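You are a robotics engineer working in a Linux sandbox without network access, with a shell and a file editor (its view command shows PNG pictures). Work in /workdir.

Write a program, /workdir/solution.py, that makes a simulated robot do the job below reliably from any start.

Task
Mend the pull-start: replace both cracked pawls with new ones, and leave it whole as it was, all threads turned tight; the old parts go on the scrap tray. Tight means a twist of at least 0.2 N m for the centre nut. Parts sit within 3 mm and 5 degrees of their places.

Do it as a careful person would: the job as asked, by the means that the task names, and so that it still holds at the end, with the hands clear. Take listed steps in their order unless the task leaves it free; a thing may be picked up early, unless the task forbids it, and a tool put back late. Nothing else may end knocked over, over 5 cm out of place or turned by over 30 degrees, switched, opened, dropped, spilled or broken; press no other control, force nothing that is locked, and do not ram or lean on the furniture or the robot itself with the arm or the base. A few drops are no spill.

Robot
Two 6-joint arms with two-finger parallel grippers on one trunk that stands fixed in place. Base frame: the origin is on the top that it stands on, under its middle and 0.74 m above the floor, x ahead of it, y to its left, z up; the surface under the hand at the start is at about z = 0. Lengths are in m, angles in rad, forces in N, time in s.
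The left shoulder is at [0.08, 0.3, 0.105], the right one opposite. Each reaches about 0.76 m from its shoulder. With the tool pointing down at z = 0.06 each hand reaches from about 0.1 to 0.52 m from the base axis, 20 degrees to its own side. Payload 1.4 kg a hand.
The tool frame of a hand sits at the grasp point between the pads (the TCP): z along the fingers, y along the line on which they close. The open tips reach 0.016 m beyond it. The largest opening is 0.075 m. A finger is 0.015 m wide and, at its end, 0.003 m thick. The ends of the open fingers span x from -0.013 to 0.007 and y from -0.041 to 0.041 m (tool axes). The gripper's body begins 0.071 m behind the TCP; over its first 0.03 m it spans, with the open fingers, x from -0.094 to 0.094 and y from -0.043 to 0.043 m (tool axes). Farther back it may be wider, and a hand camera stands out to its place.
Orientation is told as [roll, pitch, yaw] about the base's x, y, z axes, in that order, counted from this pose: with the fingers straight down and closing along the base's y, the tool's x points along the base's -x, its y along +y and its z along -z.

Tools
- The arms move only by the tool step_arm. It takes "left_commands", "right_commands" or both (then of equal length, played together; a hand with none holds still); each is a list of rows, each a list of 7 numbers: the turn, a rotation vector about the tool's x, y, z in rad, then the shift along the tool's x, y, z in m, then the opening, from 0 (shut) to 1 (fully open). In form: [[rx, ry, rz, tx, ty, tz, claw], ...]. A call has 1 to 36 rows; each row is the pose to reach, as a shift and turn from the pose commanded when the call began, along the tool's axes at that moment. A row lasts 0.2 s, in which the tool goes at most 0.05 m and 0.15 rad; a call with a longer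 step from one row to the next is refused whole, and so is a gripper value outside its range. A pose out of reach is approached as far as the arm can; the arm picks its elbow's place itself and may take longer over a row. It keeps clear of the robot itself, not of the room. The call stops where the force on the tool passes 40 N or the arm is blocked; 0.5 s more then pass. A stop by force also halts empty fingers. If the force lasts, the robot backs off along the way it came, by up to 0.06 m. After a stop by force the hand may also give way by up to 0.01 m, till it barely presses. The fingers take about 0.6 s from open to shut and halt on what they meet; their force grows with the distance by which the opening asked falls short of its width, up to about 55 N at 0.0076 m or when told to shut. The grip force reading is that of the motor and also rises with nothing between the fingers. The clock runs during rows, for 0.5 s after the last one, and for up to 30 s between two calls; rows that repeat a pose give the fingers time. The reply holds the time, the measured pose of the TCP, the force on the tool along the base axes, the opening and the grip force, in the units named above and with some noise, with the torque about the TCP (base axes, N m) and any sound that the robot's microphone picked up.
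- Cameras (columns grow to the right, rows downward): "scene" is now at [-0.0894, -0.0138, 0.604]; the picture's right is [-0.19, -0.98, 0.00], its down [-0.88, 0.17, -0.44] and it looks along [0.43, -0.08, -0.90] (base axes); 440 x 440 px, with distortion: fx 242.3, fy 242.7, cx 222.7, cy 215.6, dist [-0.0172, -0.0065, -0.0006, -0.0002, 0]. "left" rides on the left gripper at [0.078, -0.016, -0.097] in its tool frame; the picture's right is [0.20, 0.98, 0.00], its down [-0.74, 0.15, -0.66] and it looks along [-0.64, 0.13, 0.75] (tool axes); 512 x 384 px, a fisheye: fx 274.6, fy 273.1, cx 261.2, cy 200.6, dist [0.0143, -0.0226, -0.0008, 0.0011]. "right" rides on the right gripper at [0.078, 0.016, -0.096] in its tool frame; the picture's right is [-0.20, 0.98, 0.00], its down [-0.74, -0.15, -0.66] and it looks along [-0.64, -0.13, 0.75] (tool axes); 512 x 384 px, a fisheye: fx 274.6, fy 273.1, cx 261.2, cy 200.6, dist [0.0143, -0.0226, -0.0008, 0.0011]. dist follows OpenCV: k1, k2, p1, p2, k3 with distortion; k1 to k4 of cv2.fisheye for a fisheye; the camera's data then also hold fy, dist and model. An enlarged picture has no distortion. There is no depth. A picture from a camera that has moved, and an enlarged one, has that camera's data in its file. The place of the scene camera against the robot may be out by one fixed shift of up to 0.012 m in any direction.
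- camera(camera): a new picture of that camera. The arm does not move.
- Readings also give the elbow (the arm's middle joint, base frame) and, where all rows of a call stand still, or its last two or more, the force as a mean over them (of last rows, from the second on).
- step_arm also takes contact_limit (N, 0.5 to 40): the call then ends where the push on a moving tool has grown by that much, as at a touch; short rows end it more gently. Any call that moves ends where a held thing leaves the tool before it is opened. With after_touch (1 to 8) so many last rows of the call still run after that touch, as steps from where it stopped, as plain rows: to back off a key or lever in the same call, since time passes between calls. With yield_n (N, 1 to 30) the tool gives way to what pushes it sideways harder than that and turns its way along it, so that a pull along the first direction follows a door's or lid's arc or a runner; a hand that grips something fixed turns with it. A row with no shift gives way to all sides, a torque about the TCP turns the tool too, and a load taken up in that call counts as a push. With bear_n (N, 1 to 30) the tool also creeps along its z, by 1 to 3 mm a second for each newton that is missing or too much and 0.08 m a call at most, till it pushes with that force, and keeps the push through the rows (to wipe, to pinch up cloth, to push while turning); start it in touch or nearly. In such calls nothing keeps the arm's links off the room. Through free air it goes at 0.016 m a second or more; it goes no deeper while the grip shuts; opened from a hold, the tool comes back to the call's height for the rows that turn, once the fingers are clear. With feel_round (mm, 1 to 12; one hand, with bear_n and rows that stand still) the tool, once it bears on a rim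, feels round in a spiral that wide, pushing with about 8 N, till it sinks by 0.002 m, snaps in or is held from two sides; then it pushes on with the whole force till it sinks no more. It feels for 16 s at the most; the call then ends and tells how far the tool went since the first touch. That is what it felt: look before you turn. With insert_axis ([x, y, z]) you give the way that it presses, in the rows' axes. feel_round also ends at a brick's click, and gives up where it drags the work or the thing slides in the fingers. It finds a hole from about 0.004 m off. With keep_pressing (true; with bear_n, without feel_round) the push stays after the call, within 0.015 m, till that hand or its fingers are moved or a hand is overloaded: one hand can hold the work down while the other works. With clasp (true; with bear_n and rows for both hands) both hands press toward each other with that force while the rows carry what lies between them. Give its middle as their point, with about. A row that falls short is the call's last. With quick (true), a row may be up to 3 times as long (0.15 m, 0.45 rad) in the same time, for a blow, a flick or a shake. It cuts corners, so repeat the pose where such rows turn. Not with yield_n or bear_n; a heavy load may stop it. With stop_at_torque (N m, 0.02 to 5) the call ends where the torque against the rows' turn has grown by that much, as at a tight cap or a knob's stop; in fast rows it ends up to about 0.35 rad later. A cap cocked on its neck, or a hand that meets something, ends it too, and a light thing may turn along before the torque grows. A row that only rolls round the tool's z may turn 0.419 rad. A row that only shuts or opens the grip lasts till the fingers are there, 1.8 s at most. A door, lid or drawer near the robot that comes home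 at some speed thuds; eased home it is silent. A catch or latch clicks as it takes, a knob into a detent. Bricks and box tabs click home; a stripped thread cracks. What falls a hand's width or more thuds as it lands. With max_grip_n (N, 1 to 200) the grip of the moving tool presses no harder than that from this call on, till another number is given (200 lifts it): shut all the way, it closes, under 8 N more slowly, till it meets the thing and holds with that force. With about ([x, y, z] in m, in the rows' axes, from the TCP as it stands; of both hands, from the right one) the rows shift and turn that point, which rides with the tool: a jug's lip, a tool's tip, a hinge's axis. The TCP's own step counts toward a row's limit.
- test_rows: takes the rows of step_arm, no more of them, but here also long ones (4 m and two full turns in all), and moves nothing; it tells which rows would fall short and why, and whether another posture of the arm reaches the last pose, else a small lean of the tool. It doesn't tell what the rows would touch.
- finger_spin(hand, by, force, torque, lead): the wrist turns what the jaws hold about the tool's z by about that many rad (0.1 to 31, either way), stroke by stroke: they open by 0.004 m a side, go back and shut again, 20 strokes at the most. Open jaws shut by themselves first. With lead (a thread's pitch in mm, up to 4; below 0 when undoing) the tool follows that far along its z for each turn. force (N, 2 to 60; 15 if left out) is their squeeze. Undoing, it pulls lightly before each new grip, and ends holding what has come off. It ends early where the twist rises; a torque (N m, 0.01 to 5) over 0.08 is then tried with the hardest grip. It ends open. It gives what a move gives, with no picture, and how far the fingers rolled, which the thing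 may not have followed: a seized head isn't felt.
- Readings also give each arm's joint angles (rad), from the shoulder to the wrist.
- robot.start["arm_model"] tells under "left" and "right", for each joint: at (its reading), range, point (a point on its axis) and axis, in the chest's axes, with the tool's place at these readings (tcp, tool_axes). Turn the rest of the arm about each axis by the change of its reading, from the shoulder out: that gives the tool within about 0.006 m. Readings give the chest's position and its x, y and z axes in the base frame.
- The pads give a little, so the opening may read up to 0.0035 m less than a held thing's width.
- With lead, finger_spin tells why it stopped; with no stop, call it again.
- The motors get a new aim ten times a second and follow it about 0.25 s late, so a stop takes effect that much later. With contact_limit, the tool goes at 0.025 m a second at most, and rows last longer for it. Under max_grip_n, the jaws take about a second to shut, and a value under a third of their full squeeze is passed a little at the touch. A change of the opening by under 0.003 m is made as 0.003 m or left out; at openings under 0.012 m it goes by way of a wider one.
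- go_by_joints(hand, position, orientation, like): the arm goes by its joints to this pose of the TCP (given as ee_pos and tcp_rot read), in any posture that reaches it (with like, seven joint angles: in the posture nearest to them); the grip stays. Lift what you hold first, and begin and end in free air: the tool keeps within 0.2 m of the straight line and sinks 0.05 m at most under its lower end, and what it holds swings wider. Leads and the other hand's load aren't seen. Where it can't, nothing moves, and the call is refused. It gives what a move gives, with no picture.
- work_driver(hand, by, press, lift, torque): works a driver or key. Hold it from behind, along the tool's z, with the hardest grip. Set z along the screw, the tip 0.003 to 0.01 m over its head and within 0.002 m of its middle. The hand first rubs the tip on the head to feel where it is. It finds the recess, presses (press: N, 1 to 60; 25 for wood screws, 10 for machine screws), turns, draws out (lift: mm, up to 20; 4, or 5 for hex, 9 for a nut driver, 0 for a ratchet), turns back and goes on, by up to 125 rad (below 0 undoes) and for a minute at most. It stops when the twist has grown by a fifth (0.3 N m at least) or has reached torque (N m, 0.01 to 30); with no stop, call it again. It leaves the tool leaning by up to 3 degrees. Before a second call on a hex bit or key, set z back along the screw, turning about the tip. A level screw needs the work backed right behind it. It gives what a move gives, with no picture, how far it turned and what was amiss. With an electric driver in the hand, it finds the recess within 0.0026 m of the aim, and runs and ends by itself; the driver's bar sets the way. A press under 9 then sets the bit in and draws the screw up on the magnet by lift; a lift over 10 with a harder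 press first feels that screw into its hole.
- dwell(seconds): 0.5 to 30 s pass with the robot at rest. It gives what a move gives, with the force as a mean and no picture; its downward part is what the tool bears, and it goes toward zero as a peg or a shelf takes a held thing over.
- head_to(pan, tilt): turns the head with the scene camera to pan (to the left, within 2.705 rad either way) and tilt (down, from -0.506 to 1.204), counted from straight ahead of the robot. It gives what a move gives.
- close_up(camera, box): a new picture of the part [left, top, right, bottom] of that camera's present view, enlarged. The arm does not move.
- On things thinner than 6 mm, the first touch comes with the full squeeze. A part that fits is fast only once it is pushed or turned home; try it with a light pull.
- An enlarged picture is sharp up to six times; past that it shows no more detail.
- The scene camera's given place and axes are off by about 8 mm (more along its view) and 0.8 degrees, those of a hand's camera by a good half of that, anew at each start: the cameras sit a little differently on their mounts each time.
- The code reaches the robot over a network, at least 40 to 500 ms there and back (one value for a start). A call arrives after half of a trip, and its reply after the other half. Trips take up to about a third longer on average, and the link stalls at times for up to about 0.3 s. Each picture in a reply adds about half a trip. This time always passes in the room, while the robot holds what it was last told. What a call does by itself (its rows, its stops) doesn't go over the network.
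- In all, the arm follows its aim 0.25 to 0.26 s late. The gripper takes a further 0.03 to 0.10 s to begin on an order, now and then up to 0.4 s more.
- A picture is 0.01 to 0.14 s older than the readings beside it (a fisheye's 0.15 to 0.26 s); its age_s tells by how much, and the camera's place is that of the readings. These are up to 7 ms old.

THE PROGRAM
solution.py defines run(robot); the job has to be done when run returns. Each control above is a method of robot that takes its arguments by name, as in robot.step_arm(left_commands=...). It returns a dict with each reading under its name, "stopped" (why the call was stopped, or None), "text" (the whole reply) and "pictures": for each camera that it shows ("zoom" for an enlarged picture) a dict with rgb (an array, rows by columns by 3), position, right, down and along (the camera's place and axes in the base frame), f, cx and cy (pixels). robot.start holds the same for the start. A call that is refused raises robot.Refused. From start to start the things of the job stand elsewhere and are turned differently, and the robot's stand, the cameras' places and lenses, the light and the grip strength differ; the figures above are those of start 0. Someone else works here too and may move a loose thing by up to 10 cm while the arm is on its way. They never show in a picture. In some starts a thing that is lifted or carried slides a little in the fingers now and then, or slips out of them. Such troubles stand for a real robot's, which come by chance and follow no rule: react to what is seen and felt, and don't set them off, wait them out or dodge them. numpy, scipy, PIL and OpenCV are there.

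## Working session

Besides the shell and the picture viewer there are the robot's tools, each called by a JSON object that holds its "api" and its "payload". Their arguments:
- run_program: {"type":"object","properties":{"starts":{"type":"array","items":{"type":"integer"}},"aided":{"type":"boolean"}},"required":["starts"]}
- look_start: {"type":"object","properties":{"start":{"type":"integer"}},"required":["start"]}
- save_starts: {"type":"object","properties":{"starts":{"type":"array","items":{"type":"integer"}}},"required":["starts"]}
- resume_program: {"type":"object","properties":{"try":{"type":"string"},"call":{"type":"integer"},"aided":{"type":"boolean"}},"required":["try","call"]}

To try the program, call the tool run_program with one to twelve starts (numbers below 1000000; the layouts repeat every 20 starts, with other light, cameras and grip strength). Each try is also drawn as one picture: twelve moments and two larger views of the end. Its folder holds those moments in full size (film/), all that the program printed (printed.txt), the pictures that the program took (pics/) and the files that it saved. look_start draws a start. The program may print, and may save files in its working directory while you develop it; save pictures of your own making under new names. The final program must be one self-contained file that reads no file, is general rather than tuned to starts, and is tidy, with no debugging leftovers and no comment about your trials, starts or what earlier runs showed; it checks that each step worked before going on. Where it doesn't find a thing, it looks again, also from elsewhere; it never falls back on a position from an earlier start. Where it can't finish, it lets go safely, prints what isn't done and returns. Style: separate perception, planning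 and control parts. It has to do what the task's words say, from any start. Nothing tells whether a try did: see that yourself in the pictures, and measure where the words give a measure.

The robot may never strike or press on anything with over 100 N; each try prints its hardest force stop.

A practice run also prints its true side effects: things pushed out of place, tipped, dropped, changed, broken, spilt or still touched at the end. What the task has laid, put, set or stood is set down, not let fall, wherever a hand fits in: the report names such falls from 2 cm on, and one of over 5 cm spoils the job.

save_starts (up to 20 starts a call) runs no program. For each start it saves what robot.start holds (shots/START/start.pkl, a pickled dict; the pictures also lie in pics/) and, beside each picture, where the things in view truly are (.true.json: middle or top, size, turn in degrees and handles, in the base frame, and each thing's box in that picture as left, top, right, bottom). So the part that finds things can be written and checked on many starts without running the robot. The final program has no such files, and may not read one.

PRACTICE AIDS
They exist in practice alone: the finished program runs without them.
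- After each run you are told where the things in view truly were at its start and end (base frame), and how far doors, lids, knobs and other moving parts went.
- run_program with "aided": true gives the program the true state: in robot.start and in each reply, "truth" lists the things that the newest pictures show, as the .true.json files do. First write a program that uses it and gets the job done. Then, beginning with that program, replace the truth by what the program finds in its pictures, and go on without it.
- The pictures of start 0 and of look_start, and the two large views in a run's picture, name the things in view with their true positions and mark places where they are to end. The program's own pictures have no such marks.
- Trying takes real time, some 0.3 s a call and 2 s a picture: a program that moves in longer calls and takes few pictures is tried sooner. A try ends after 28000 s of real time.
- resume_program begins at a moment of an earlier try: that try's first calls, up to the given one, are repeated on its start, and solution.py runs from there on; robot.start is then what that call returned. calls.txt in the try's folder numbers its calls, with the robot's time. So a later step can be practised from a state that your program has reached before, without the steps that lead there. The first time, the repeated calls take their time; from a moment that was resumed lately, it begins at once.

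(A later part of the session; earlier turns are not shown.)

```bash
cd /workdir; cat src/60_planner.py src/30_bench.py
```

```text
# ---------------------------------------------------------------------------------------------
# Planning: where parts may go, and which hand takes them there in which grip
# ---------------------------------------------------------------------------------------------

HOVER = 27 * MM                    # how high over its grip a hand looks at a part
PLAY = 11 * MM                     # by how much the fingers open wider than a part


class Seat:
    """A part's place on the housing, which it reaches down a pin or the stud."""

    def __init__(self, bench, local, post_top):
        self.carrier, self.local, self.post_top = bench.housing, local, post_top

    @property
    def pose(self):
        return self.carrier.pose @ self.local

    def poses(self, part):
        return [self.pose]

    def holds(self, part):
        miss = inverse(self.pose) @ part.pose
        askew = abs(yaw_of(miss)) if part.kind.outline.period else 0
        return (apart(miss, np.eye(4)) < 4 * MM and abs(miss[2, 3]) < 3.5 * MM
                and askew < 3 * DEG and tilt_of(miss) < 4 * DEG)


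class TrayFloor:
    """The two halves of the scrap tray."""

    def __init__(self, bench):
        self.bench, self.carrier = bench, bench.tray

    def poses(self, part):
        tray = levelled(self.carrier.pose, np.zeros(3))
        others = [thing.pose for thing in self.bench.things if thing.carrier is self.carrier and thing is not part]
        spots = [tray @ shift(x, 0, TRAY_FLOOR) for x in (-24 * MM, 24 * MM)]
        free = [spot for spot in spots if all(apart(spot, other) > 0.03 for other in others)]
        return [spot @ turn(UP * yaw) for spot in free or spots for yaw in TURN[::15]]

    def holds(self, part):
        return part.carrier is self.carrier


class Clearing:
    """Free spots on the board, those near a favourite point first."""

    def __init__(self, bench, favourite):
        self.bench, self.favourite, self.carrier = bench, shift(*favourite), None

    def spots(self, part):
        bench, room = self.bench, part.kind.outline.radius + 0.02
        terrain = bench.terrain(room, without=part)
        grid = np.stack(np.meshgrid(np.arange(-0.1, 0.19, 0.015), np.arange(-0.33, 0.34, 0.015), BOARD_TOP), -1)
        points = carry(bench.board, grid.reshape(-1, 3))
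        points = points[terrain.under(points) < BOARD_TOP + MM]
        spots = []
        for point in sorted(points, key=lambda point: apart(shift(*point), self.favourite)):
            if (bench.inside_board(point)[0] > room - 0.01 and bench.floor(point)[1] is None
                    and all(apart(shift(*point), spot) > 0.04 for spot in spots)):
                spots.append(shift(*point))
                yield spots[-1]

    def poses(self, part):
        return [spot @ turn(UP * yaw) for spot in islice(self.spots(part), 1) for yaw in TURN[::20]]

    def holds(self, part):
        terrain = self.bench.terrain(part.kind.outline.radius + 8 * MM, without=part)
        return tilt_of(part.pose) <= LEANING and terrain.under(part.middle[None]) < BOARD_TOP + MM


def level_grips(kind):
    """The tool's poses in the axes of a part that lies level, each with its lean."""
    yaws = (0, np.pi) if kind.outline.period else TURN[::15]
    return [(raised(flat(*kind.grip, yaw), 6.5 * MM * abs(np.sin(lean))) @ POINTING_DOWN
             @ turn(ACROSS * lean) @ shift(z=-TIP), lean)
            for lean in np.array([0, 10, -10, 20, -20]) * DEG for yaw in yaws]


def righting_grips(part, most):
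    """Ways to turn a part toward upright about the line on which the pads close.

    Yields the tool's poses in the part's axes (from a deep grip to a shallow one), the width between
    the pads, the turned part's pose over the origin, and a worth that is 1 for a hand that stays upright.
    """
    kind, up = part.kind, part.pose[2, :3]
    if kind.outline.period:
        sizes = np.ptp(kind.outline.corners, axis=0)
        lines = [(way * axis, size) for axis, size in zip(np.eye(3), sizes) for way in (1, -1)]
    else:
        lines = [(turn(UP * angle)[:3, 0], kind.width) for angle in TURN[::5]]
    for line, width in lines:
        start = unit(up - (up @ line) * line)
        needed = np.arctan2(np.cross(start, UP) @ line, start[2])
        stands_it_on_end = kind.outline.period and abs(line[1]) > 0.5 and abs(needed) > most + 25 * DEG
        if abs(up @ line) > 0.6 or most and (abs(line[2]) > 0.5 or stands_it_on_end):
            continue
        angle = np.clip(needed, -most, most)
        offsets = (0, -8, 7) if kind.outline.period and not line[0] else (0,)
        new_up = carry(turn(line * angle), start)
        laid = pose_of(np.stack([np.cross(line, new_up), line, new_up])) @ shift(*-kind.core)
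        laid = raised(laid, -lowest_corner(kind, laid)[2])
        for lean in angle / 2 + np.array([0, 5, -5, 12, -12, 20, -20, 30, -30]) * DEG:
            back = carry(turn(line * lean), start)
            tool = pose_of(np.stack([np.cross(back, line), line, -back], 1), kind.core)
            worth = (np.cos(max(abs(lean), abs(lean - angle))) * (1 - (up @ line) ** 2)) ** 2
            yield [shift(offset * MM) @ tool @ shift(z=depth * MM - TIP) for offset in offsets
                   for depth in (4, 2.5, 1)], width, laid, worth


Leg = namedtuple("Leg", "ease hand grip width stop final", defaults=(-1.0, None, None, None, None, False))


class Planner:
    """Rates grips by how far the joints stay from their limits, and joins them into legs."""
    AMPLE, FAIR = 0.3, 0.13

    def __init__(self, bench, hands):
        self.bench, self.hands = bench, hands
        self.middle = Clearing(bench, (bench.board[0, 3] - 0.05, 0, 0))

    def ease(self, hand, tool, width, terrain):
        """The joints' margin at a grip, or -1 where the hand has no room."""
        if terrain.clearance(carry(tool, hand_points(width + PLAY))) < 0:
            return -1.0
        margin = hand.arm.margin(raised(tool, HOVER))
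        return min(margin, self.AMPLE) - 0.02 * abs(hand.arm.roll(tool))

    @staticmethod
    def lying(part):
        """The pose by which a part is gripped."""
        return part.pose if tilt_of(part.pose) > LEANING else levelled(part.pose, part.kind.grip)

    def leg(self, part, destination, at_work):
        """How to take a part to its destination, or else to a spot from which it can get there."""
        terrain, best = self.bench.terrain(2 * MM, without=part), Leg()
        if tilt_of(part.pose) <= LEANING:
            best = self._carrying(part, destination, terrain, at_work)
        for most in np.array([70, 55, 0]) * DEG:
            if best.ease < 0:
                best = self._righting(part, most, terrain)
        if best.ease < 0:
            raise Lost(part)
        return best

    def release_pose(self, hand, part, poses):
        """Of these poses of a held part, the one that the hand reaches best as it holds it, or None."""
        terrain = self.bench.terrain(2 * MM, without=part)
        eases = [self.ease(hand, pose @ inverse(part.local), part.width, terrain) for pose in poses]
        return poses[int(np.argmax(eases))] if max(eases, default=-1) > -0.05 else None

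    # -- Parts that lie level

    def _carrying(self, part, destination, terrain, at_work):
        kind, goals = part.kind, destination.poses(part)
        grips, leans = zip(*level_grips(kind))

        def rate(poses):
            return np.array([[[self.ease(hand, pose @ grip, kind.width, terrain) for grip in grips]
                              for hand in self.hands] for pose in poses]) - 0.35 * np.abs(leans)

        def choose(eases, stops, final):
            stop, hand, grip = np.unravel_index(np.argmax(eases), eases.shape)
            return Leg(eases.max(), self.hands[hand], grips[grip], kind.width, stops[stop], final)

        if not goals:
            raise Trouble(f"there is no place for the {kind.name}")
        here, there = rate([self.lying(part)])[0], rate(goals)
        here[[hand is not at_work for hand in self.hands]] -= 0.02
        here *= [0.5 ** part.misses(part.pose @ grip) for grip in grips]
        if isinstance(destination, Seat) and kind.outline.period:        # best with the pawl's hole in view
            there *= [0.1 if grip[0, 0] > 0 else 1 for grip in grips]
        best = choose(np.minimum(here, there), goals, True)
        for spot in islice(self.middle.spots(part), 4):
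            if best.ease > self.FAIR:
                break
            stops = [spot @ turn(UP * yaw) for yaw in TURN[::10]]
            between = rate(stops)
            onward = np.minimum(between, there.max(0)).max((1, 2))
            relay = choose(np.minimum(np.minimum(here, between), onward[:, None, None]), stops, False)
            if relay.ease > best.ease + 0.03:
                best = relay
        return best

    # -- Parts that lean or have tumbled

    def _righting(self, part, most, terrain):
        """How to lay a part on a free spot, turned toward upright by no more than the given angle."""
        picks = []
        for grips, width, laid, worth in righting_grips(part, most):
            points = hand_points(width + PLAY)
            grip = next((grip for grip in grips if terrain.clearance(carry(part.pose @ grip, points)) > 0), None)
            if grip is None:
                continue
            worth *= 0.5 ** part.misses(part.pose @ grip)
            for hand in self.hands:
                ease = worth * self.ease(hand, part.pose @ grip, width, terrain)
                picks.append((Leg(ease, hand, grip, width, laid), worth))
        axis = self.bench.housing.pose[:3, 3]
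        beside_housing = Clearing(self.bench, axis + 0.16 * unit((part.middle - axis) * [1, 1, 0]))
        best, spots = Leg(), [spot for area in (beside_housing, self.middle) for spot in islice(area.spots(part), 2)]
        for pick, worth in sorted(picks, key=lambda pair: -pair[0].ease)[:20]:
            for stop in (spot @ turn(UP * yaw) @ pick.stop for spot in spots for yaw in TURN[::10]):
                if pick.ease > max(best.ease, 0):
                    ease = min(pick.ease, worth * self.ease(pick.hand, stop @ pick.grip, pick.width, terrain))
                    best = pick._replace(ease=ease, stop=stop) if ease > best.ease else best
        return best

    # -- Getting there

    def way(self, arm, goal, part=None, opening=None):
        """Joint angles to the goal that pass over whatever is in between, and no higher than need be."""
        terrain = self.bench.terrain(8 * MM, without=part)
        terrain.heights = terrain.heights.clip(BOARD_TOP + 0.024)    # loose things may have been moved
        points = hand_points(arm.opening if opening is None else max(arm.opening, opening))
        if part is not None:
            points = np.vstack([points, carry(part.local, part.body())])
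        poses = [arm.calibration.pose(joints) for joints in [arm.joints] + arm.route(goal, 0.8)]
        if apart(poses[0], goal) < 6 * MM and len(poses) < 4:
            return arm.route(goal)
        needs = []
        for start, end in zip(poses, poses[1:]):
            between = [blend(start, end, share) for share in (0, 0.33, 0.67, 1)]
            needs.append(max(pose[2, 3] - terrain.clearance(carry(pose, points)) for pose in between) + 6 * MM)
        needs = np.minimum(ndimage.maximum_filter1d(needs + needs[-1:], 3, mode="nearest"), 0.2)
        route = [arm.joints]
        for number, (pose, need) in enumerate(zip(poses, needs)):
            lift = max(need - pose[2, 3], 0) if need < 0.2 else 0
            if number or lift:
                route += arm.route(raised(pose, lift), 1.0 if number else 0.4, route[-1])
            if lift and number in (0, len(poses) - 1):
                route.append(route[-1])
        return route[1:] + arm.route(goal, 0.5, route[-1])


# ---------------------------------------------------------------------------------------------
# Perception: what is known about the bench
# ---------------------------------------------------------------------------------------------

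TRAY_FLOOR = 2 * MM
PITCH = 1.25 * MM
# Where the parts sit, in the housing's axes.
PAWL_SEATS = [turn(UP * angle) @ flat(25 * MM, 0, REEL_TOP, 75 * DEG) @ shift(*-PAWL_HOLE)
              for angle in (np.pi, 0)]
RETAINER_SEAT, WASHER_SEAT, NUT_SEAT = (shift(z=height * MM) for height in (53, 65, 72))
THREAD_START = shift(z=79.5 * MM)
LOOSE_ON_STUD = {RETAINER.name: RETAINER_SEAT, WASHER.name: WASHER_SEAT, NUT.name: THREAD_START}
# The two plain lugs, and the pose of a hand that holds one of them and leans outward.
LUGS = [turn(UP * angle * DEG) for angle in (120, 240)]
LUG_GRIP = flat(83.3 * MM, 0, 20.6 * MM, np.pi) @ POINTING_DOWN @ turn([0, -40 * DEG, 0]) @ shift(z=-TIP)
LUG_WIDTH = 20 * MM


class Housing:
    """Where the loose housing stands, and whether it may have been pushed since it was seen."""

    def __init__(self, pose):
        self.pose, self.touched = pose, False


class Thing:
    """A loose thing.  It lies on the bench or rides on a carrier: the housing, the tray or an arm."""

    def __init__(self, kind, local, carrier=None):
        self.kind, self.local, self.carrier = kind, local, carrier
        self.width = kind.width        # between the pads, as it was last gripped
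        self.missed = []               # the tool's poses at which it was looked or reached for in vain
        self.lost_at = []              # where it has been believed to lie since a hand last saw it

    @property
    def pose(self):
        return self.local if self.carrier is None else self.carrier.pose @ self.local

    @property
    def middle(self):
        return carry(self.pose, self.kind.outline.middle)

    def settle(self, pose, carrier):
        self.local, self.carrier = pose if carrier is None else inverse(carrier.pose) @ pose, carrier

    def body(self):
        """Points all over its foot and top, in its own axes."""
        corners = self.kind.outline.corners[::4]
        return np.vstack([corners * [share, share, 1] for share in (1, 0.65, 0.3)])

    def misses(self, tool):
        """How often it has been missed by a hand that was turned like this."""
        angles = np.array([np.linalg.norm(to_twist(inverse(tool) @ other)[:3]) for other in self.missed])
        return np.exp(-angles / (30 * DEG)).sum()


def lowest_corner(kind, pose):
    corners = carry(pose, kind.outline.corners)
    return corners[np.argmin(corners[:, 2])]


def box(low_x, high_x, half_width):
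    return np.array([(low_x, -half_width, 0), (high_x, -half_width, 0), (high_x, half_width, 0),
                     (low_x, half_width, 0)])


def hand_points(opening):
    """Points on the underside of the fingers and of the hand's body, in the tool's axes."""
    rise, share, side = np.meshgrid(np.arange(0, 0.07, 0.004), np.linspace(0, 1, 7), (-1, 1))
    x = 5 * MM - share * (11.5 * MM + np.minimum(0.95 * rise, 0.05))
    thickness = np.maximum(3 * MM + 0.19 * rise, 0.42 * rise - 2 * MM) * (1 - 0.5 * share)
    fingers = [np.stack([x, side * (opening / 2 + depth), TIP - rise], -1) for depth in (0, thickness)]
    body = [np.stack(np.meshgrid(np.linspace(-0.094, 0.094, along), np.linspace(-0.043, 0.043, across), -0.071), -1)
            for along, across in ((20, 9), (48, 2), (2, 22))]
    return np.vstack([points.reshape(-1, 3) for points in fingers + body])


class Terrain:
    """The height of whatever stands on the table, as a map."""
    CELL, CORNER, SHAPE = 2 * MM, np.array([-0.2, -0.7]), (700, 500)

    def __init__(self, solids, margin):
        self.heights = np.zeros(self.SHAPE, np.float32)
        for corners, top, hollow in sorted(solids, key=lambda solid: solid[1]):
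            cells = [cv2.convexHull(self._cells(corners))]
            if hollow:
                cv2.polylines(self.heights, cells, True, float(top), 2)
            else:
                cv2.fillPoly(self.heights, cells, float(top))
        size = 2 * round(margin / self.CELL) + 1
        self.heights = cv2.dilate(self.heights, cv2.getStructuringElement(cv2.MORPH_ELLIPSE, (size, size)))

    def _cells(self, points):
        return np.round((points[:, :2] - self.CORNER) / self.CELL).astype(np.int32)

    def under(self, points):
        columns, rows = np.clip(self._cells(points), 0, np.array(self.SHAPE[::-1]) - 1).T
        return self.heights[rows, columns]

    def clearance(self, points):
        return (points[:, 2] - self.under(points)).min()


class Bench:
    """The job board, laid out round the place where the housing was first seen, and the things on it."""
    BOARD = box(-0.12, 0.19, 0.36)

    def __init__(self, housing_pose):
        self.board = housing_pose
        self.housing = Housing(housing_pose)
        self.old_pawls = [Thing(OLD_PAWL, seat, self.housing) for seat in PAWL_SEATS]
        self.retainer = Thing(RETAINER, RETAINER_SEAT, self.housing)
        self.washer = Thing(WASHER, WASHER_SEAT, self.housing)
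        self.nut = Thing(NUT, NUT_SEAT, self.housing)
        self.new_pawls, self.tray = [], None

    @property
    def things(self):
        tray = [self.tray] if self.tray else []
        return self.old_pawls + self.new_pawls + [self.retainer, self.washer, self.nut] + tray

    def inside_board(self, point):
        """How far a point is inside the board's edge, and that edge's outward direction."""
        local = carry(inverse(self.board), point)[:2]
        depths = np.r_[local - self.BOARD[0, :2], self.BOARD[2, :2] - local]
        ways = np.vstack([-self.board[:3, :2].T, self.board[:3, :2].T])
        return depths.min(), ways[np.argmin(depths)]

    def floor(self, point):
        """The height of what a thing at this point lies on, and the carrier that this belongs to."""
        from_axis = apart(shift(*point), self.housing.pose)
        retainer = self.retainer
        if from_axis < 30 * MM and retainer.carrier is self.housing and self.on_stud(retainer.middle):
            return retainer.middle[2], self.housing
        if from_axis < Rim.outer + 7 * MM and point[2] > Rim.height - 3 * MM:
            return REEL_TOP if from_axis < Rim.inner else Rim.height, self.housing
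        if self.tray and np.all(np.abs(carry(inverse(self.tray.pose), point)[:2]) < TRAY_CONTOUR.points.max(0)[:2]):
            return self.tray.pose[2, 3] + TRAY_FLOOR, self.tray
        return BOARD_TOP * (self.inside_board(point)[0] > -3 * MM), None

    def put(self, thing, pose):
        """Notes that a thing lies at this pose, and what it rides on."""
        thing.settle(pose, None if thing.kind is TRAY else self.floor(carry(pose, thing.kind.core))[1])

    def put_down(self, part):
        """Notes that a part lies under where it was held."""
        self.put(part, self.resting(part.kind, part.middle, yaw_of(part.pose)))

    def on_stud(self, point):
        return apart(shift(*point), self.housing.pose) < 7 * MM

    def resting(self, kind, point, yaw):
        """How a thing lies that was let go over this point: on the stud, level, or across the board's edge."""
        if kind.name in LOOSE_ON_STUD and self.on_stud(point):
            return self.housing.pose @ LOOSE_ON_STUD[kind.name]
        depth, outward = self.inside_board(point)
        height = BOARD_TOP * (depth > -3 * MM) if kind is TRAY else self.floor(point)[0]
        level = flat(*point[:2], height, yaw)
        overhang = (carry(level, kind.outline.contour.points) - point) @ outward - depth
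        if height > 0 or overhang.min() > -MM:
            return level
        edge = np.r_[point[:2], BOARD_TOP] + depth * outward
        tilt = np.arcsin(min(BOARD_TOP / overhang.max(), 0.7))
        return turned_about(edge, np.cross(UP, outward) * tilt) @ raised(level, BOARD_TOP)

    def terrain(self, margin, without=None):
        def post(pose, radius, top):
            return carry(pose, disc(radius / MM).points), top, False

        housing = self.housing.pose
        solids = [(carry(self.board, self.BOARD), BOARD_TOP, False),
                  (carry(housing, box(0, 0.13, 0.045)), REEL_TOP, False), post(housing, 0.078, Rim.height + MM),
                  post(housing, Rim.inner, REEL_TOP), post(housing, 9 * MM, 53 * MM), post(housing, 4 * MM, STUD_TOP)]
        solids += [post(housing @ lug @ shift(0.082), 11 * MM, Rim.height) for lug in LUGS]
        solids += [post(housing @ seat @ shift(*PAWL_HOLE), 2 * MM, PIN_TOP) for seat in PAWL_SEATS]
        # The robot's mast and feet, the leaflet behind the board, and what may stand beside the board.
        solids += [post(np.eye(4), 0.05, 0.05), post(np.eye(4), 0.025, 0.6)]
        solids += [post(shift(0.06, y), 0.055, 0.3) for y in (-0.3, 0.3)]
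        solids += [(carry(self.board, box(0.21 + depth, 0.5, 0.23)), 2.8 * depth + 0.03, False)
                   for depth in np.arange(0, 0.1, 0.01)]
        solids += [(carry(self.board @ shift(y=y), box(-0.12, 0.3, 0.1)), 0.15, False) for y in (-0.5, 0.5)]
        for thing in self.things:
            if thing is without:
                continue
            pose, corners = thing.pose, carry(thing.pose, thing.kind.outline.corners)
            solids.append((corners, corners[:, 2].max(), thing is self.tray))
            if thing.kind.hub:
                solids.append(post(pose, thing.kind.hub[0], pose[2, 3] + thing.kind.hub[1]))
        return Terrain(solids, margin)
```

```bash
cd /workdir; cat src/70_handler.py src/90_job.py
```

```text
# ---------------------------------------------------------------------------------------------
# Control: taking parts, setting them down and seating them
# ---------------------------------------------------------------------------------------------

class Handler:
    """Brings parts to their destinations with either hand, and finds them again when they are lost."""
    GRIP_FORCE = 30

    def __init__(self, head, arms, bench):
        self.head, self.bench = head, bench
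        self.hands = [Hand(arm, bench) for arm in arms]
        self.planner = Planner(bench, self.hands)
        self.at_work = None            # the hand that is over the bench
        self.helper = None             # the hand that holds the housing for it

    # -- Getting about

    def load(self, hand):
        return next((thing for thing in self.bench.things if thing.carrier is hand.arm), None)

    def travel(self, hand, goal, opening=None):
        part = self.load(hand)
        done = hand.arm.follow(self.planner.way(hand.arm, goal, part, opening), opening)
        self.check_hold(hand)
        if not done:
            raise Hindered(f"the {hand.name} arm was stopped on its way")

    def check_hold(self, hand):
        part = self.load(hand)
        if part is not None and hand.arm.opening < part.width - 4.5 * MM:
            print(f"The {part.kind.name} slipped out of the {hand.name} hand.")
            self.bench.put_down(part)
            self.bench.housing.touched |= part.carrier is self.bench.housing
            hand.arm.follow(hand.arm.route(raised(hand.arm.pose, 0.015)), part.width + PLAY)
            raise Lost(part)

    def park(self):
        """Sets down or lets go of what the hands hold, and takes them back to their own sides."""
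        while self.at_work is not None:
            hand = self.at_work
            if self.load(hand) is not None:
                self.set_aside(hand, self.load(hand))
            elif hand.arm.squeezes:
                hand.arm.set_opening(hand.arm.opening + PLAY)
            self.travel(hand, parking_pose(hand.arm))
            self.at_work, self.helper = self.helper, None

    def use(self, hand):
        """Gives the bench over to this hand."""
        if self.at_work is not hand:
            self.park()
            self.at_work = hand
        if not hand.calibrated:
            self.calibrate(hand)

    def calibrate(self, hand):
        """Starts afresh, with looks at the fingers and at the rim from several sides."""
        arm, housing = hand.arm, self.bench.housing
        side = np.sign(arm.foot[1, 3])
        for aside, yaw in ((0.16, 15), (0.18, 55), (0.15, 0), (0.19, 35)):
            arm.calibration, arm.mount = Calibration(arm.linkage), arm.told_mount
            x, y = housing.pose[:2, 3]
            self.travel(hand, flat(x - 0.025, y + side * aside, 0.125, -side * yaw * DEG) @ POINTING_DOWN, 0.045)
            self.survey_housing()
            housing.touched = False
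            found = hand.find_fingers(hand.take(), 22)
            if not (found and hand.find_fingers(hand.enlarge((0, 0, 4 * MM), 0.04), 12) and hand.look()):
                continue
            distance, sightings = apart(arm.foot, housing.pose), 0
            spot = arm.foot @ turn(UP * arm.bearing(housing.pose)) @ shift(min(distance, 0.36), 0, 0.113)
            for roll in np.array([1, 0, -1]) * (90 if distance < 0.38 else 55) * DEG:
                self.travel(hand, spot @ turn(UP * roll) @ POINTING_DOWN)
                sightings += hand.look()
            if sightings >= 2:
                hand.calibrated = True
                return
        raise Trouble(f"the {hand.name} hand does not make out its fingers and the housing")

    # -- Finding things

    def survey_housing(self):
        """Checks with the head whether the housing has been moved."""
        housing, pose = self.bench.housing, self.head.find_housing()
        if pose is not None: note("survey", dm(to_twist(inverse(housing.pose) @ pose))[2:5], housing.touched)  # DEV
        if pose is not None and np.abs(to_twist(inverse(pose) @ housing.pose) / spread(2.5, 4)).max() > 1:
            housing.pose, housing.touched = pose, True
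        return pose is not None

    def find_again(self, thing):
        """Clears the head's view and searches the bench; a hand that has lost the housing is calibrated anew."""
        housing, loser = self.bench.housing, self.at_work
        self.park()
        if thing is housing:
            if not any(self.survey_housing() for _ in self.head.angles()):
                raise Trouble("the housing is not to be found")
            for hand in self.hands:
                hand.calibrated &= hand is not loser
            return
        thing.lost_at.append(thing.pose)
        near, *leads = thing.lost_at
        pose = next((pose for pose in self.sightings(thing, near)
                     if sum(apart(pose, lead) < 0.015 for lead in leads) < 2), None)
        if pose is None:
            raise Trouble(f"the {thing.kind.name} is not to be found where a hand can take it")
        if apart(pose, thing.pose) > 0.02:
            thing.missed = []
        self.bench.put(thing, pose)

    def sightings(self, thing, near):
        """Yields where a lost thing is seen: by the head, by a hand from two sides, and by the turned head."""
        known = [other.pose for other in self.bench.things if other is not thing and other.kind is thing.kind]
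        for number, _ in enumerate(self.head.angles()):
            self.survey_housing()
            yield from self.head.find(self.bench, thing.kind, near, known)
            if number == 0:
                yield from self.close_sightings(thing.kind, near, known)
                self.park()

    def close_sightings(self, kind, near, known):
        bench = self.bench
        for hand in sorted(self.hands, key=lambda hand: apart(hand.arm.foot, near)):
            for roll in (-70 * DEG, 70 * DEG):
                tool = flat(*near[:2, 3], 0.115, hand.arm.bearing(near) + roll) @ POINTING_DOWN
                if self.planner.ease(hand, tool, FULL_OPENING, bench.terrain(2 * MM)) > -0.15:
                    self.use(hand)
                    self.travel(hand, tool, FULL_OPENING)
                    hand.look()
                    yield from hand.scan(bench, kind, [levelled(near, kind.core)], 0.08, known)

    def persist(self, action, tries):
        """Repeats an action till it tells that it is done, getting over what goes wrong on the way."""
        lost, reason = None, "it did not succeed"
        for _ in range(tries):
            try:
                if lost is not None:
                    self.find_again(lost)
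                    lost = None
                if action():
                    return
            except Lost as trouble:
                lost, reason = trouble.thing, trouble
                note("LOST", lost.kind.name if hasattr(lost, "kind") else "housing")  # DEV
            except Hindered as trouble:
                reason = trouble
                note("HINDERED", trouble)  # DEV
        raise Trouble(f"after several tries, {reason}")

    # -- Moving parts

    def bring(self, part, destination):
        """Moves a part, leg by leg, till it is seen to lie at its destination."""
        def one_leg():
            if isinstance(part.carrier, Arm):
                self.deliver(self.at_work, part, destination)
            elif not destination.holds(part):
                leg = self.planner.leg(part, destination, self.at_work)
                note("leg", part.kind.name, leg.hand.name, round(leg.ease, 2), leg.final, dm(to_twist(leg.grip @ POINTING_DOWN))[:3], dm(to_twist(leg.stop))[2:])  # DEV
                if self.take(part, leg):
                    self.deliver(leg.hand, part, destination, None if leg.final else leg.stop)
            return not isinstance(part.carrier, Arm) and destination.holds(part)
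        self.persist(one_leg, 16)

    def take(self, part, leg):
        """Picks a part up; false if it lies otherwise than was planned for, or is missed."""
        hand, arm = leg.hand, leg.hand.arm
        self.use(hand)
        planned = self.planner.lying(part)
        part.missed.append(planned @ leg.grip)         # stands against this grip unless it comes off
        self.travel(hand, withdrawn(planned @ leg.grip, HOVER), leg.width + PLAY)
        hand.locate(part)
        pose, part.width = self.planner.lying(part), leg.width
        if np.abs(to_twist(inverse(planned) @ pose) / spread(8, 8)).max() > 1:
            del part.missed[-1]
            return False
        goal = pose @ leg.grip
        route = arm.route(withdrawn(goal, 0.6 * HOVER), 0.5)
        if not arm.follow(route + arm.route(goal, 0.3, route[-1])) or arm.pose[2, 3] > goal[2, 3] + 4 * MM:
            self.let_go(hand, part)
            return False
        arm.home_in(goal, 1.2 * MM)
        arm.set_opening(0, max_grip_n=self.GRIP_FORCE)
        on_housing = part.carrier is self.bench.housing
        self.bench.housing.touched |= on_housing
        note("grip", part.kind.name, round(arm.opening / MM, 1), dm(to_twist(inverse(arm.pose) @ goal)))  # DEV
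        if not -3.5 * MM < arm.opening - leg.width < 1.5 * MM:
            self.let_go(hand, part)
            return False
        part.missed = []
        self.hold(part, leg)
        if on_housing:
            self.lift_off(hand, part)
        return True

    def lift_off(self, hand, part):
        """Lifts a part so high that it clears its pin or the stud, however far it slides in the fingers."""
        arm, top = hand.arm, STUD_TOP if self.bench.on_stud(part.middle) else PIN_TOP
        lowest = min(lowest_corner(part.kind, part.pose)[2] - 4 * MM, carry(arm.pose, UP * TIP)[2] - part.kind.height)
        arm.follow(arm.route(raised(arm.pose, max(top + 3 * MM - lowest, 5 * MM)), 0.15), free=False)
        self.check_hold(hand)
        hand.look()

    @staticmethod
    def hold(part, leg):
        """Notes that the pads have centred the part between them and squared it up."""
        arm, core = leg.hand.arm, part.kind.core
        local = inverse(arm.pose) @ part.pose
        squared = turn_between(local[:3, :3] @ leg.grip[:3, 1], ACROSS) @ pose_of(local[:3, :3])
        part.local, part.carrier = shift(*carry(local, core) * [1, 0, 1]) @ squared @ shift(*-core), arm

    def let_go(self, hand, part):
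        arm = hand.arm
        arm.set_opening(part.width + PLAY)
        arm.move(withdrawn(arm.pose, HOVER), pace=0.4)

    def release(self, hand, part):
        """Lets go of a part that rests on something, and looks at how it lies."""
        self.bench.put_down(part)
        self.let_go(hand, part)
        hand.locate(part)

    def deliver(self, hand, part, destination, relay=None):
        """Sets a held part down at the relay pose or its destination, or failing that nearby."""
        if relay is None and isinstance(destination, Seat):
            done = self.seat(hand, part, destination)
        elif relay is None:
            done = self.set_down(hand, part, lambda: destination.poses(part), destination.carrier)
        else:
            done = self.set_down(hand, part, lambda: [relay])
        if not done:
            self.set_aside(hand, part)

    def set_aside(self, hand, part):
        """Sets a held part down on a free spot nearby, level if that is in reach, or else right where it is."""
        for spot in islice(Clearing(self.bench, part.middle).spots(part), 8):
            as_held = pose_of(part.pose[:3, :3], spot[:3, 3])
            as_held = raised(as_held, BOARD_TOP - lowest_corner(part.kind, as_held)[2])
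            for poses in ([spot @ turn(UP * yaw) for yaw in TURN[::10]], [as_held]):
                if self.set_down(hand, part, lambda: poses):
                    return
        lowest = lowest_corner(part.kind, part.pose)
        hand.arm.lower(raised(hand.arm.pose, self.bench.floor(lowest)[0] - lowest[2]))
        self.release(hand, part)

    def set_down(self, hand, part, poses, tray=None):
        """Lowers a held part onto one of the poses and lets go; false if none is reached or free."""
        arm = hand.arm
        goal = self.planner.release_pose(hand, part, poses())
        if goal is not None and tray is not None:
            self.travel(hand, raised(goal @ inverse(part.local), HOVER + 3 * MM))
            hand.locate(tray)
            goal = self.planner.release_pose(hand, part, poses())
        if goal is None:
            return False
        tool = goal @ inverse(part.local)
        self.travel(hand, raised(tool, HOVER + 3 * MM))
        rest = arm.lower(raised(tool, -1.5 * MM))
        note("down", part.kind.name, round(rest / MM, 1), arm.force)  # DEV
        self.check_hold(hand)
        if rest > 8 * MM:
            arm.move(raised(tool, HOVER))
            return False
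        self.release(hand, part)
        return True

    def seat(self, hand, part, seat):
        """Threads a held part onto its pin or the stud; false if it has to be gripped anew."""
        arm = hand.arm
        for offset in np.array([(0, 0), (1, 0), (-1, 0), (0, 1), (0, -1)]) * 1.3 * MM:
            if not self.line_up(hand, part, seat):
                return False
            heading = yaw_of(arm.pose @ POINTING_DOWN)
            tool = shift(*carry(turn(UP * heading), (*offset, 0))) @ seat.pose @ inverse(part.local)
            entry = seat.post_top - seat.pose[2, 3]
            arm.home_in(raised(tool, entry + 3 * MM), 0.4 * MM)
            self.bench.housing.touched = True
            stages = [entry - 9 * MM, -2.5 * MM] if entry > 9 * MM else [-2.5 * MM]
            went_on = all(arm.lower(raised(tool, height), 0.1) < 5.5 * MM for height in stages)
            note("seated", part.kind.name, went_on, dm(to_twist(inverse(arm.pose) @ tool)), arm.force)  # DEV
            self.check_hold(hand)
            if went_on:
                self.release(hand, part)
                return True
            arm.move(raised(tool, entry + 6 * MM), pace=0.2)
        return False

    def line_up(self, hand, part, seat):
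        """Holds the part over its seat and measures both; false if the part sits badly in the fingers."""
        for _ in range(3):
            if self.planner.release_pose(hand, part, [seat.pose]) is None:
                return False
            above = raised(seat.pose, seat.post_top + 7 * MM - seat.pose[2, 3])
            self.travel(hand, above @ inverse(part.local))
            if not hand.look():
                raise Lost(self.bench.housing)
            if not hand.measure_held(part):
                return False
            miss = inverse(seat.pose) @ part.pose
            if apart(miss, np.eye(4)) < 4 * MM and tilt_of(miss) < 3 * DEG:
                return True
        return False


def withdrawn(tool, distance):
    """The tool's pose when it has risen by this much, as steeply as it can along its pads."""
    return shift(*distance * unit(UP - tool[2, 1] * tool[:3, 1])) @ tool


def parking_pose(arm):
    return arm.foot @ shift(0.25, 0, 0.21) @ POINTING_DOWN @ turn([0, -30 * DEG, 0])


# ---------------------------------------------------------------------------------------------
# Planning: the steps of the job
# ---------------------------------------------------------------------------------------------

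class Job:
    """The steps in the leaflet's order."""

    def __init__(self, robot):
        self.head = Head(robot)
        self.arms = [Arm(robot, side) for side in ("left", "right")]
        self.bench = self.handler = self.turner = None

    def steps(self):
        return [("find the parts", self.take_stock),
                ("undo the centre nut", self.undo_nut),
                ("set the nut aside", lambda: self.set_aside(self.bench.nut, 0.005, 0.19)),
                ("take the washer off", lambda: self.set_aside(self.bench.washer, 0.055, 0.19)),
                ("take the retainer off", lambda: self.set_aside(self.bench.retainer, 0.10, 0.145)),
                ("scrap the first cracked pawl", lambda: self.scrap(0)),
                ("scrap the second cracked pawl", lambda: self.scrap(1)),
                ("fit the first new pawl", lambda: self.fit(self.bench.new_pawls[0], PAWL_SEATS[1], PIN_TOP)),
                ("fit the second new pawl", lambda: self.fit(self.bench.new_pawls[1], PAWL_SEATS[0], PIN_TOP)),
                ("fit the retainer", lambda: self.fit(self.bench.retainer, RETAINER_SEAT, STUD_TOP)),
                ("fit the washer", lambda: self.fit(self.bench.washer, WASHER_SEAT, STUD_TOP)),
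                ("start the nut", lambda: self.fit(self.bench.nut, THREAD_START, STUD_TOP)),
                ("run the nut down", self.run_nut_down),
                ("tighten the nut", lambda: self.handler.persist(self.turner.tighten, 5))]

    def take_stock(self):
        for arm in self.arms:
            route = arm.route(raised(arm.pose, 0.075) @ turn([0, -25 * DEG, 0]))
            arm.follow(route + arm.route(parking_pose(arm), since=route[-1]))
        for _ in self.head.angles():
            pose = self.head.find_housing()
            if pose is None:
                continue
            bench = self.bench = Bench(pose)
            beside = pose @ shift(0, -0.2)
            trays = list(islice(self.head.find(bench, TRAY, beside, []), 1))
            pawls = list(islice(self.head.find(bench, NEW_PAWL, beside @ shift(-0.1), []), 2))
            if trays and len(pawls) == 2:
                bench.tray, bench.new_pawls = Thing(TRAY, trays[0]), [Thing(NEW_PAWL, pawl) for pawl in pawls]
                self.handler = Handler(self.head, self.arms, bench)
                self.turner = NutTurner(self.handler)
                return
        raise Trouble("the pull-start, the scrap tray and two new pawls are not all to be seen")

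    def undo_nut(self):
        self.handler.persist(self.turner.undo, 20)

    def set_aside(self, part, x, y):
        """Lays a part on the board's field for parts taken off, near this place beside the housing."""
        self.handler.bring(part, Clearing(self.bench, carry(self.bench.board, (x, y, 0))))

    def scrap(self, number):
        self.handler.bring(self.bench.old_pawls[number], TrayFloor(self.bench))

    def fit(self, part, local, post_top):
        self.handler.bring(part, Seat(self.bench, local, post_top))

    def run_nut_down(self):
        def stroke():
            if not self.turner.nut_on_stud:
                self.fit(self.bench.nut, THREAD_START, STUD_TOP)
            return self.turner.run_down()
        self.handler.persist(stroke, 20)

    def clear_hands(self):
        def park():
            self.handler.park()
            return True
        if self.handler is not None:
            self.handler.persist(park, 3)


def run(robot):
    job = Job(robot)
    job, first = resumed(job, robot)  # DEV
    steps = job.steps()
    for number, (name, step) in enumerate(steps):
        if skip(job, number, first, name): continue  # DEV
        try:
            step()
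        except Exception as trouble:
            import traceback; note(traceback.format_exc())  # DEV
            print(f"Could not {name}: {trouble}.")
            print("Not done: " + "; ".join(name for name, _ in steps[number:]) + ".")
            break
    else:
        print("Both pawls are replaced and the nut is tight.")
    try:
        job.clear_hands()
    except Exception as trouble:
        print(f"Could not take the hands clear: {trouble}.")
```

```bash
cd /workdir; cat src/80_nut.py; cat dev/devhead.py dev/build.py dev/env.py; ls exp dev
```

```text
# ---------------------------------------------------------------------------------------------
# Control: turning the centre nut
# ---------------------------------------------------------------------------------------------

class NutTurner:
    """Turns the nut on its stud in strokes of the wrist, following the thread and the housing.

    Angles count counterclockwise from above, which is the way that undoes the nut.
    """
    SWING = 115 * DEG              # the wrist's roll to either side
    SHORT_SWING = 20 * DEG         # the same beside the hand that holds the housing
    FAST, SLOW = 0.38, 0.05        # rad a row
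    SHUT, OPEN = NUT.width - 5 * MM, NUT.width + 15 * MM
    PRESS = 7                      # N; starts the thread, and keeps the loose housing from sliding
    TIGHT = 0.42                   # N m; the wrist's own friction makes up to 0.12 of this reading

    def __init__(self, handler):
        self.handler, self.bench = handler, handler.bench
        self.nut, self.housing = self.bench.nut, self.bench.housing
        self.hand = None

    @property
    def height(self):
        return self.nut.pose[2, 3]

    @property
    def nut_on_stud(self):
        return self.nut.carrier is self.housing and self.bench.on_stud(self.nut.pose[:3, 3])

    def tool(self, roll, height):
        """The tool's pose on the nut, when the nut's foot is at this height."""
        housing = self.housing.pose
        return flat(*housing[:2, 3], height + NUT.grip[2] + TIP, self.hand.arm.bearing(housing) + roll) @ POINTING_DOWN

    def sweep(self, start, end, height, rise, step):
        """Aims for a roll about the stud that begins and ends gently."""
        arm, rows = self.hand.arm, int(abs(end - start) / step) + 2
        shares = np.r_[(np.arange(rows - 1) + 0.5) / (rows - 1), 1]
        route = [arm.solve(self.tool(start + share * (end - start), height + share * rise)) for share in shares]
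        if any(joints is None for joints in route):
            raise Trouble("the nut is out of reach")
        return arm.led(route)[0]

    def ready(self, roll):
        """Brings the open fingers of the nearer hand round the nut at this roll."""
        handler = self.handler
        if handler.helper is None:
            self.hand = min(handler.hands, key=lambda hand: apart(hand.arm.foot, self.housing.pose))
            handler.use(self.hand)
        arm = self.hand.arm
        if np.linalg.norm((arm.pose - self.tool(roll, self.height))[:3, 3]) > 9 * MM:
            handler.travel(self.hand, raised(self.tool(roll, self.height), 0.02), self.OPEN)
            self.measure()
            arm.move(self.tool(roll, self.height), pace=0.3)
        else:
            aims = [arm.joints + arm.neutral] * 2 + self.sweep(arm.roll(arm.pose), roll, self.height, 0, self.FAST)
            arm.play(aims + aims[-1:], self.OPEN, quick=True)
        self.measure()
        arm.home_in(self.tool(roll, self.height), 1.5 * MM)

    def measure(self):
        """Sees where the housing has crept to, and how high the nut is on the stud."""
        if not self.hand.look():
            raise Lost(self.housing)
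        view = self.hand.enlarge(self.nut.middle, 0.025)
        for height in np.r_[self.height, np.linspace(NUT_SEAT[2, 3], STUD_TOP, 5)]:
            fit = NUT.outline.match(view, raised(self.housing.pose, height), spread(0.3, [0.3, 0.3, 3]),
                                    hidden=self.hand.hidden(), first_reach=2.5)
            note("   nut at", dm(to_twist(inverse(self.housing.pose) @ fit.pose))[[0, 1, 3, 4, 5]], round(self.height / MM, 2), round(fit.support, 2), "housing", dm(to_twist(inverse(self.bench.board) @ self.housing.pose))[2:5])  # DEV
            record("fit", what="nut", name="nut", guess=self.nut.pose, pose=fit.pose, support=fit.support, housing=self.housing.pose)  # DEV
            if fit.support > SURE:
                miss = fit.pose[2, 3] - self.height
                self.nut.local = shift(z=self.height + miss * (0.5 if abs(miss) < 0.5 * MM else 1))
                return
        raise Lost(self.nut)

    def grip(self, opening):
        self.housing.touched = True
        self.hand.arm.set_opening(opening, max_grip_n=200)
        if self.hand.arm.opening < NUT.width - 3.5 * MM:
            raise Lost(self.nut)

    def roll(self, start, end, step, press=0.0, rest=1):
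        """Turns the gripped nut from one roll of the wrist to another, along its thread."""
        arm, rise = self.hand.arm, PITCH * (end - start) / (2 * np.pi)
        aims = [arm.joints + arm.neutral] * (2 if press else 0) + self.sweep(start, end, self.height, rise, step)
        done = arm.play(list(np.array(aims + aims[-1:] * rest) + arm.pressing(press)), quick=True)
        note("roll", round(start / DEG), round(end / DEG), done, "at", round(arm.roll(arm.pose) / DEG), "F", arm.force, "M", arm.moment, round(arm.opening / MM, 1), arm.reply["stopped"])  # DEV
        if not done:
            raise Hindered("a turn of the nut was stopped")
        self.nut.local = shift(z=max(self.height + rise, NUT_SEAT[2, 3] - 0.5 * MM))

    # -- Undoing

    def undo(self):
        """One stroke outward; true when the nut has come off."""
        if not self.nut_on_stud:
            return True
        self.ready(-self.SWING)
        self.grip(self.SHUT)
        self.roll(-self.SWING, self.SWING, self.FAST, self.PRESS)
        if self.height < THREAD_START[2, 3] or not self.comes_off():
            return False
        arm = self.hand.arm
        self.nut.settle(flat(*carry(arm.pose, UP * TIP) - NUT.grip, yaw_of(arm.pose @ POINTING_DOWN)), arm)
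        arm.set_opening(0, max_grip_n=Handler.GRIP_FORCE)
        self.handler.lift_off(self.hand, self.nut)
        return True

    def comes_off(self):
        """Pulls lightly at the gripped nut and tells whether it follows."""
        arm = self.hand.arm
        arm.play([arm.joints + arm.neutral])
        before = arm.pose
        arm.play(arm.led([arm.solve(raised(before, 4 * MM))])[0] * 2)
        note("   pull", round((arm.pose[2, 3] - before[2, 3]) / MM, 1), arm.force)  # DEV
        return arm.pose[2, 3] - before[2, 3] > 1.1 * MM

    # -- Doing up

    def run_down(self):
        """One stroke inward; true when the nut is so near its seat that it might drag the housing round."""
        self.ready(self.SWING)
        angle = min(2 * self.SWING, 2 * np.pi * (self.height - NUT_SEAT[2, 3]) / PITCH)
        if angle < 40 * DEG:
            return True
        starting = self.height > THREAD_START[2, 3] - PITCH
        self.grip(self.SHUT)
        self.roll(self.SWING, self.SWING - angle, self.FAST * (0.5 if starting else 1), self.PRESS)
        return False

    def tighten(self):
        """Twists the nut home against the other hand's hold; true when it is tight and the housing in place."""
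        middle, twists = self.hold_housing(), [0.0]
        for _ in range(10):
            roll = middle + self.SHORT_SWING
            self.ready(roll)
            self.grip(0)
            while roll > middle - self.SHORT_SWING + DEG and not self.is_tight(twists):
                end = max(roll - (4 if twists[-1] > 0.2 else 10) * DEG, middle - self.SHORT_SWING)
                self.roll(roll, end, self.SLOW, rest=5)
                roll, twists = end, twists + [self.hand.arm.moment[2]]
            if self.is_tight(twists):
                self.hand.arm.play([self.hand.arm.joints + self.hand.arm.neutral] * 2)
                self.handler.park()
                return not self.put_housing_back()
        return False

    def is_tight(self, twists):
        """Whether the twist has passed its mark, or stays well over what is asked while the hold gives."""
        return twists[-1] > self.TIGHT or min(twists[-4:]) > 0.8 * self.TIGHT

    def hold_housing(self):
        """Has the other hand hold the housing by a lug; returns the roll at which the hands keep clear."""
        handler = self.handler
        handler.park()
        handler.survey_housing()
        self.hand, helper = sorted(handler.hands, key=lambda hand: apart(hand.arm.foot, self.housing.pose))
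        arm = helper.arm
        handler.use(helper)
        lug = max(LUGS, key=lambda lug: arm.margin(self.housing.pose @ lug @ LUG_GRIP))
        handler.travel(helper, raised(self.housing.pose @ lug @ LUG_GRIP, 0.07), LUG_WIDTH + 14 * MM)
        helper.look()
        arm.move(raised(self.housing.pose @ lug @ LUG_GRIP, 0.03), pace=0.4)
        if not helper.look():
            raise Lost(self.housing)
        tool = self.housing.pose @ lug @ LUG_GRIP
        self.housing.touched = True
        if arm.lower(tool) > 5 * MM:
            raise Hindered("the fingers do not get round the housing's lug")
        arm.home_in(tool, MM)
        arm.set_opening(0, max_grip_n=40)
        note("lug", round(arm.opening / MM, 1), round(arm.margin(tool), 2), arm.force)  # DEV
        if abs(arm.opening - LUG_WIDTH) > 4 * MM:
            raise Hindered("the housing's lug was missed")
        handler.at_work, handler.helper = self.hand, helper
        across = yaw_of(self.housing.pose @ lug) + np.pi / 2 - self.hand.arm.bearing(self.housing.pose)
        return wrap(2 * across) / 2

    def put_housing_back(self):
        """Turns and slides the housing back by its tight nut if it has strayed far; true if it had."""
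        self.handler.survey_housing()
        home = self.bench.board
        askew = np.clip(yaw_of(inverse(home) @ self.housing.pose), -50 * DEG, 50 * DEG)
        note("askew", round(askew / DEG, 1), round(apart(home, self.housing.pose) / MM))  # DEV
        if abs(askew) < 20 * DEG and apart(home, self.housing.pose) < 0.03:
            return False
        self.ready(askew / 2)
        self.grip(0)
        self.roll(askew / 2, -askew / 2, self.SLOW)
        arm = self.hand.arm
        before = arm.pose
        arm.follow(arm.route(shift(*(home - self.housing.pose)[:2, 3]) @ before, 0.15), free=False)
        self.housing.pose = shift(*(arm.pose - before)[:2, 3]) @ self.housing.pose @ turn(UP * -askew)
        note("   slid", dm(to_twist(inverse(home) @ self.housing.pose)), arm.force)  # DEV
        return True


import pickle, time
np.set_printoptions(precision=2, suppress=True, linewidth=220)
LOG = []
def record(kind, **fields):
    LOG.append(dict(kind=kind, **fields))
def note(*words):
    LOG.append(dict(kind="note", text=" ".join(str(w) for w in words)))
def dm(twist):
    return np.asarray(twist) / spread(1, 1)
def dump(robot):
    pickle.dump(dict(log=LOG, start=dict(robot.start)), open("log.pkl", "wb"))
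    open("notes.txt", "w").write("\n".join(e["text"] for e in LOG if e["kind"] == "note") + "\n")
def pack(view):
    return dict(rgb=view.rgb.astype(np.uint8), f=view.focal[0], fy=view.focal[1], cx=view.centre[0] + 0.5, cy=view.centre[1] + 0.5, model=view.model,
                dist=view.dist, right=view.told_pose[:3, 0], down=view.told_pose[:3, 1], along=view.told_pose[:3, 2], position=view.told_pose[:3, 3], pose=view.pose.copy())
def unpack(p):
    view = View(p); view.pose = p["pose"].copy(); return view

import io, base64, zlib
RESUME = None
STOP_AFTER = 99
SKIP = ()
class Counting:
    def __init__(self, robot, calls=0):
        self._robot, self.calls, self.start, self.Refused, self.t = robot, calls, robot.start, robot.Refused, 0
    def __getattr__(self, name):
        method = getattr(self._robot, name)
        def call(**options):
            self.calls += 1
            try:
                reply = method(**options)
            except self.Refused as e:
                note("REFUSED", name, str(e)[:300]); raise
            self.t = reply.get("time_s", self.t)
            extra = [l[:200] for l in reply.get("text", "").split("\n") if l and not l.startswith(("left", "right", "chest", "head", "time", "stops so far", "stopped in"))]
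            if name == "step_arm" and (extra or reply.get("stopped")): note("TEXT", self.calls, reply.get("stopped"), extra)
            if "truth" in reply: record("truth", call=self.calls, truth=reply["truth"])
            return reply
        return call
def snapshot(job):
    names = {id(v): k for k, v in globals().items() if isinstance(v, (type, tuple, Kind)) and k.isidentifier()}
    class P(pickle.Pickler):
        def persistent_id(self, o):
            if isinstance(o, Counting): return "robot"
            if isinstance(o, View) or (isinstance(o, dict) and "text" in o): return "none"
            if id(o) in names and (isinstance(o, Kind) or isinstance(o, type) and o.__module__ == Kind.__module__): return "g:" + names[id(o)]
    f = io.BytesIO(); P(f, 2).dump(job); return base64.b85encode(zlib.compress(f.getvalue())).decode()
def restore(text, robot):
    class U(pickle.Unpickler):
        def persistent_load(self, p): return robot if p == "robot" else None if p == "none" else globals()[p[2:]]
    return U(io.BytesIO(zlib.decompress(base64.b85decode(text)))).load()
def resumed(job, robot):
    return (job, 0) if RESUME is None else (restore(RESUME[1], robot), RESUME[0])
def skip(job, number, first, name):
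    if number < first or number > STOP_AFTER or number in SKIP: return True
    robot = job.head.robot
    note("== STEP", number, name, "call", robot.calls, "t", robot.t, time.strftime("%H:%M:%S"))
    try: record("snapshot", number=number, call=robot.calls, state=snapshot(job))
    except Exception as e: note("no snapshot", repr(e))
    dump(robot)
    return False
"""build.py [experiment.py] | build.py --final"""
import sys,glob,re
def source(dev=True,upto='99'):
    parts=[open(f).read() for f in sorted(glob.glob('/workdir/src/*.py')) if f.split('/')[-1][:2]<=upto]
    if dev: parts.insert(1,open('/workdir/dev/devhead.py').read())
    s=''.join(parts)
    if not dev: s=''.join(l for l in s.splitlines(True) if not l.rstrip().endswith('# DEV'))
    return s
if __name__=='__main__':
    args=sys.argv[1:]
    if '--final' in args: s=source(False)
    else:
        s=source(); calls=0
        if '--resume' in args:
            i=args.index('--resume'); run,step=args[i+1],int(args[i+2]); del args[i:i+3]
            import pickle
            snap=[e for e in pickle.load(open(f'/workdir/runs/{run}/log.pkl','rb'))['log'] if e['kind']=='snapshot' and e['number']==step][0]
            s=s.replace('    job = Job(robot)\n','    job = None\n')+f"\nRESUME = ({step}, {snap['state']!r})\n"; calls=snap['call']; print('resume',run,'at call',calls)
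        s+=''.join('\n\n'+open(f).read() for f in args)
        s+=f"""

_run = run
def run(robot):
    robot = Counting(robot, {calls})
    try:
        _run(robot)
    finally:
        note("== END call", robot.calls, "t", robot.t, time.strftime("%H:%M:%S"))
        dump(robot)
"""
    compile(s,'solution.py','exec'); open('/workdir/solution.py','w').write(s); print(len(s.splitlines()),'lines')
import sys,glob; sys.path.insert(0,'/workdir/dev')
import build
exec(compile(build.source(),'src','exec'))
from mont import mont
def load(run):
    return pickle.load(open(sorted(glob.glob(f'/workdir/runs/{run}*/log.pkl'))[-1],'rb'))
class Fake:
    def __init__(s,start): s.start=start
def overlay(view,outline,pose,hidden=None,gamma=0.7,scale=1,img=None,col=(255,0,255)):
    if img is None: img=cv2.resize((255*(view.rgb/255)**gamma).astype(np.uint8),None,fx=scale,fy=scale,interpolation=cv2.INTER_CUBIC)
    e=outline.visible(view,pose,hidden)
    for p in view.pixels(e.points,pose): cv2.circle(img,tuple(int(round(v*16)) for v in (p+.5)*scale-.5),10,col,-1,cv2.LINE_AA,4)
    return img
def rectify(view,pose,xs,ys,res=0.1e-3,gamma=0.7,grid=None):
    X,Y=np.meshgrid(np.arange(xs[0],xs[1],res),np.arange(ys[1],ys[0],-res))
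    P=view.pixels(np.stack([X,Y,0*X],-1),pose).astype(np.float32)
    img=cv2.remap((255*(view.rgb/255)**gamma).astype(np.uint8),P[...,0],P[...,1],cv2.INTER_CUBIC)
    if grid:
        for gx in np.arange(np.ceil(xs[0]/grid)*grid,xs[1],grid):
            for gy in np.arange(np.ceil(ys[0]/grid)*grid,ys[1],grid):
                cv2.circle(img,(int(round((gx-xs[0])/res)),int(round((ys[1]-gy)/res))),2 if abs(gx)>1e-9 and abs(gy)>1e-9 else 3,(0,255,255),-1)
    return img
def views(run):
    return [(unpack(e['view']),e) for e in load(run)['log'] if e['kind']=='view']
dev:
avg.py
ba1.py
ba2.py
build.py
cmp1.py
cmp2.py
devhead.py
ed.py
env.py
feas.py
fing1.py
fing2.py
fits.py
kin1.py
lib0.py
mock.py
mont.py
parts1.py
tight.py
vis0.py
wire.py
wl.py

exp:
chaos.py
hold.py
nutflip.py
press.py
relay.py
shove.py
stop1.py
```

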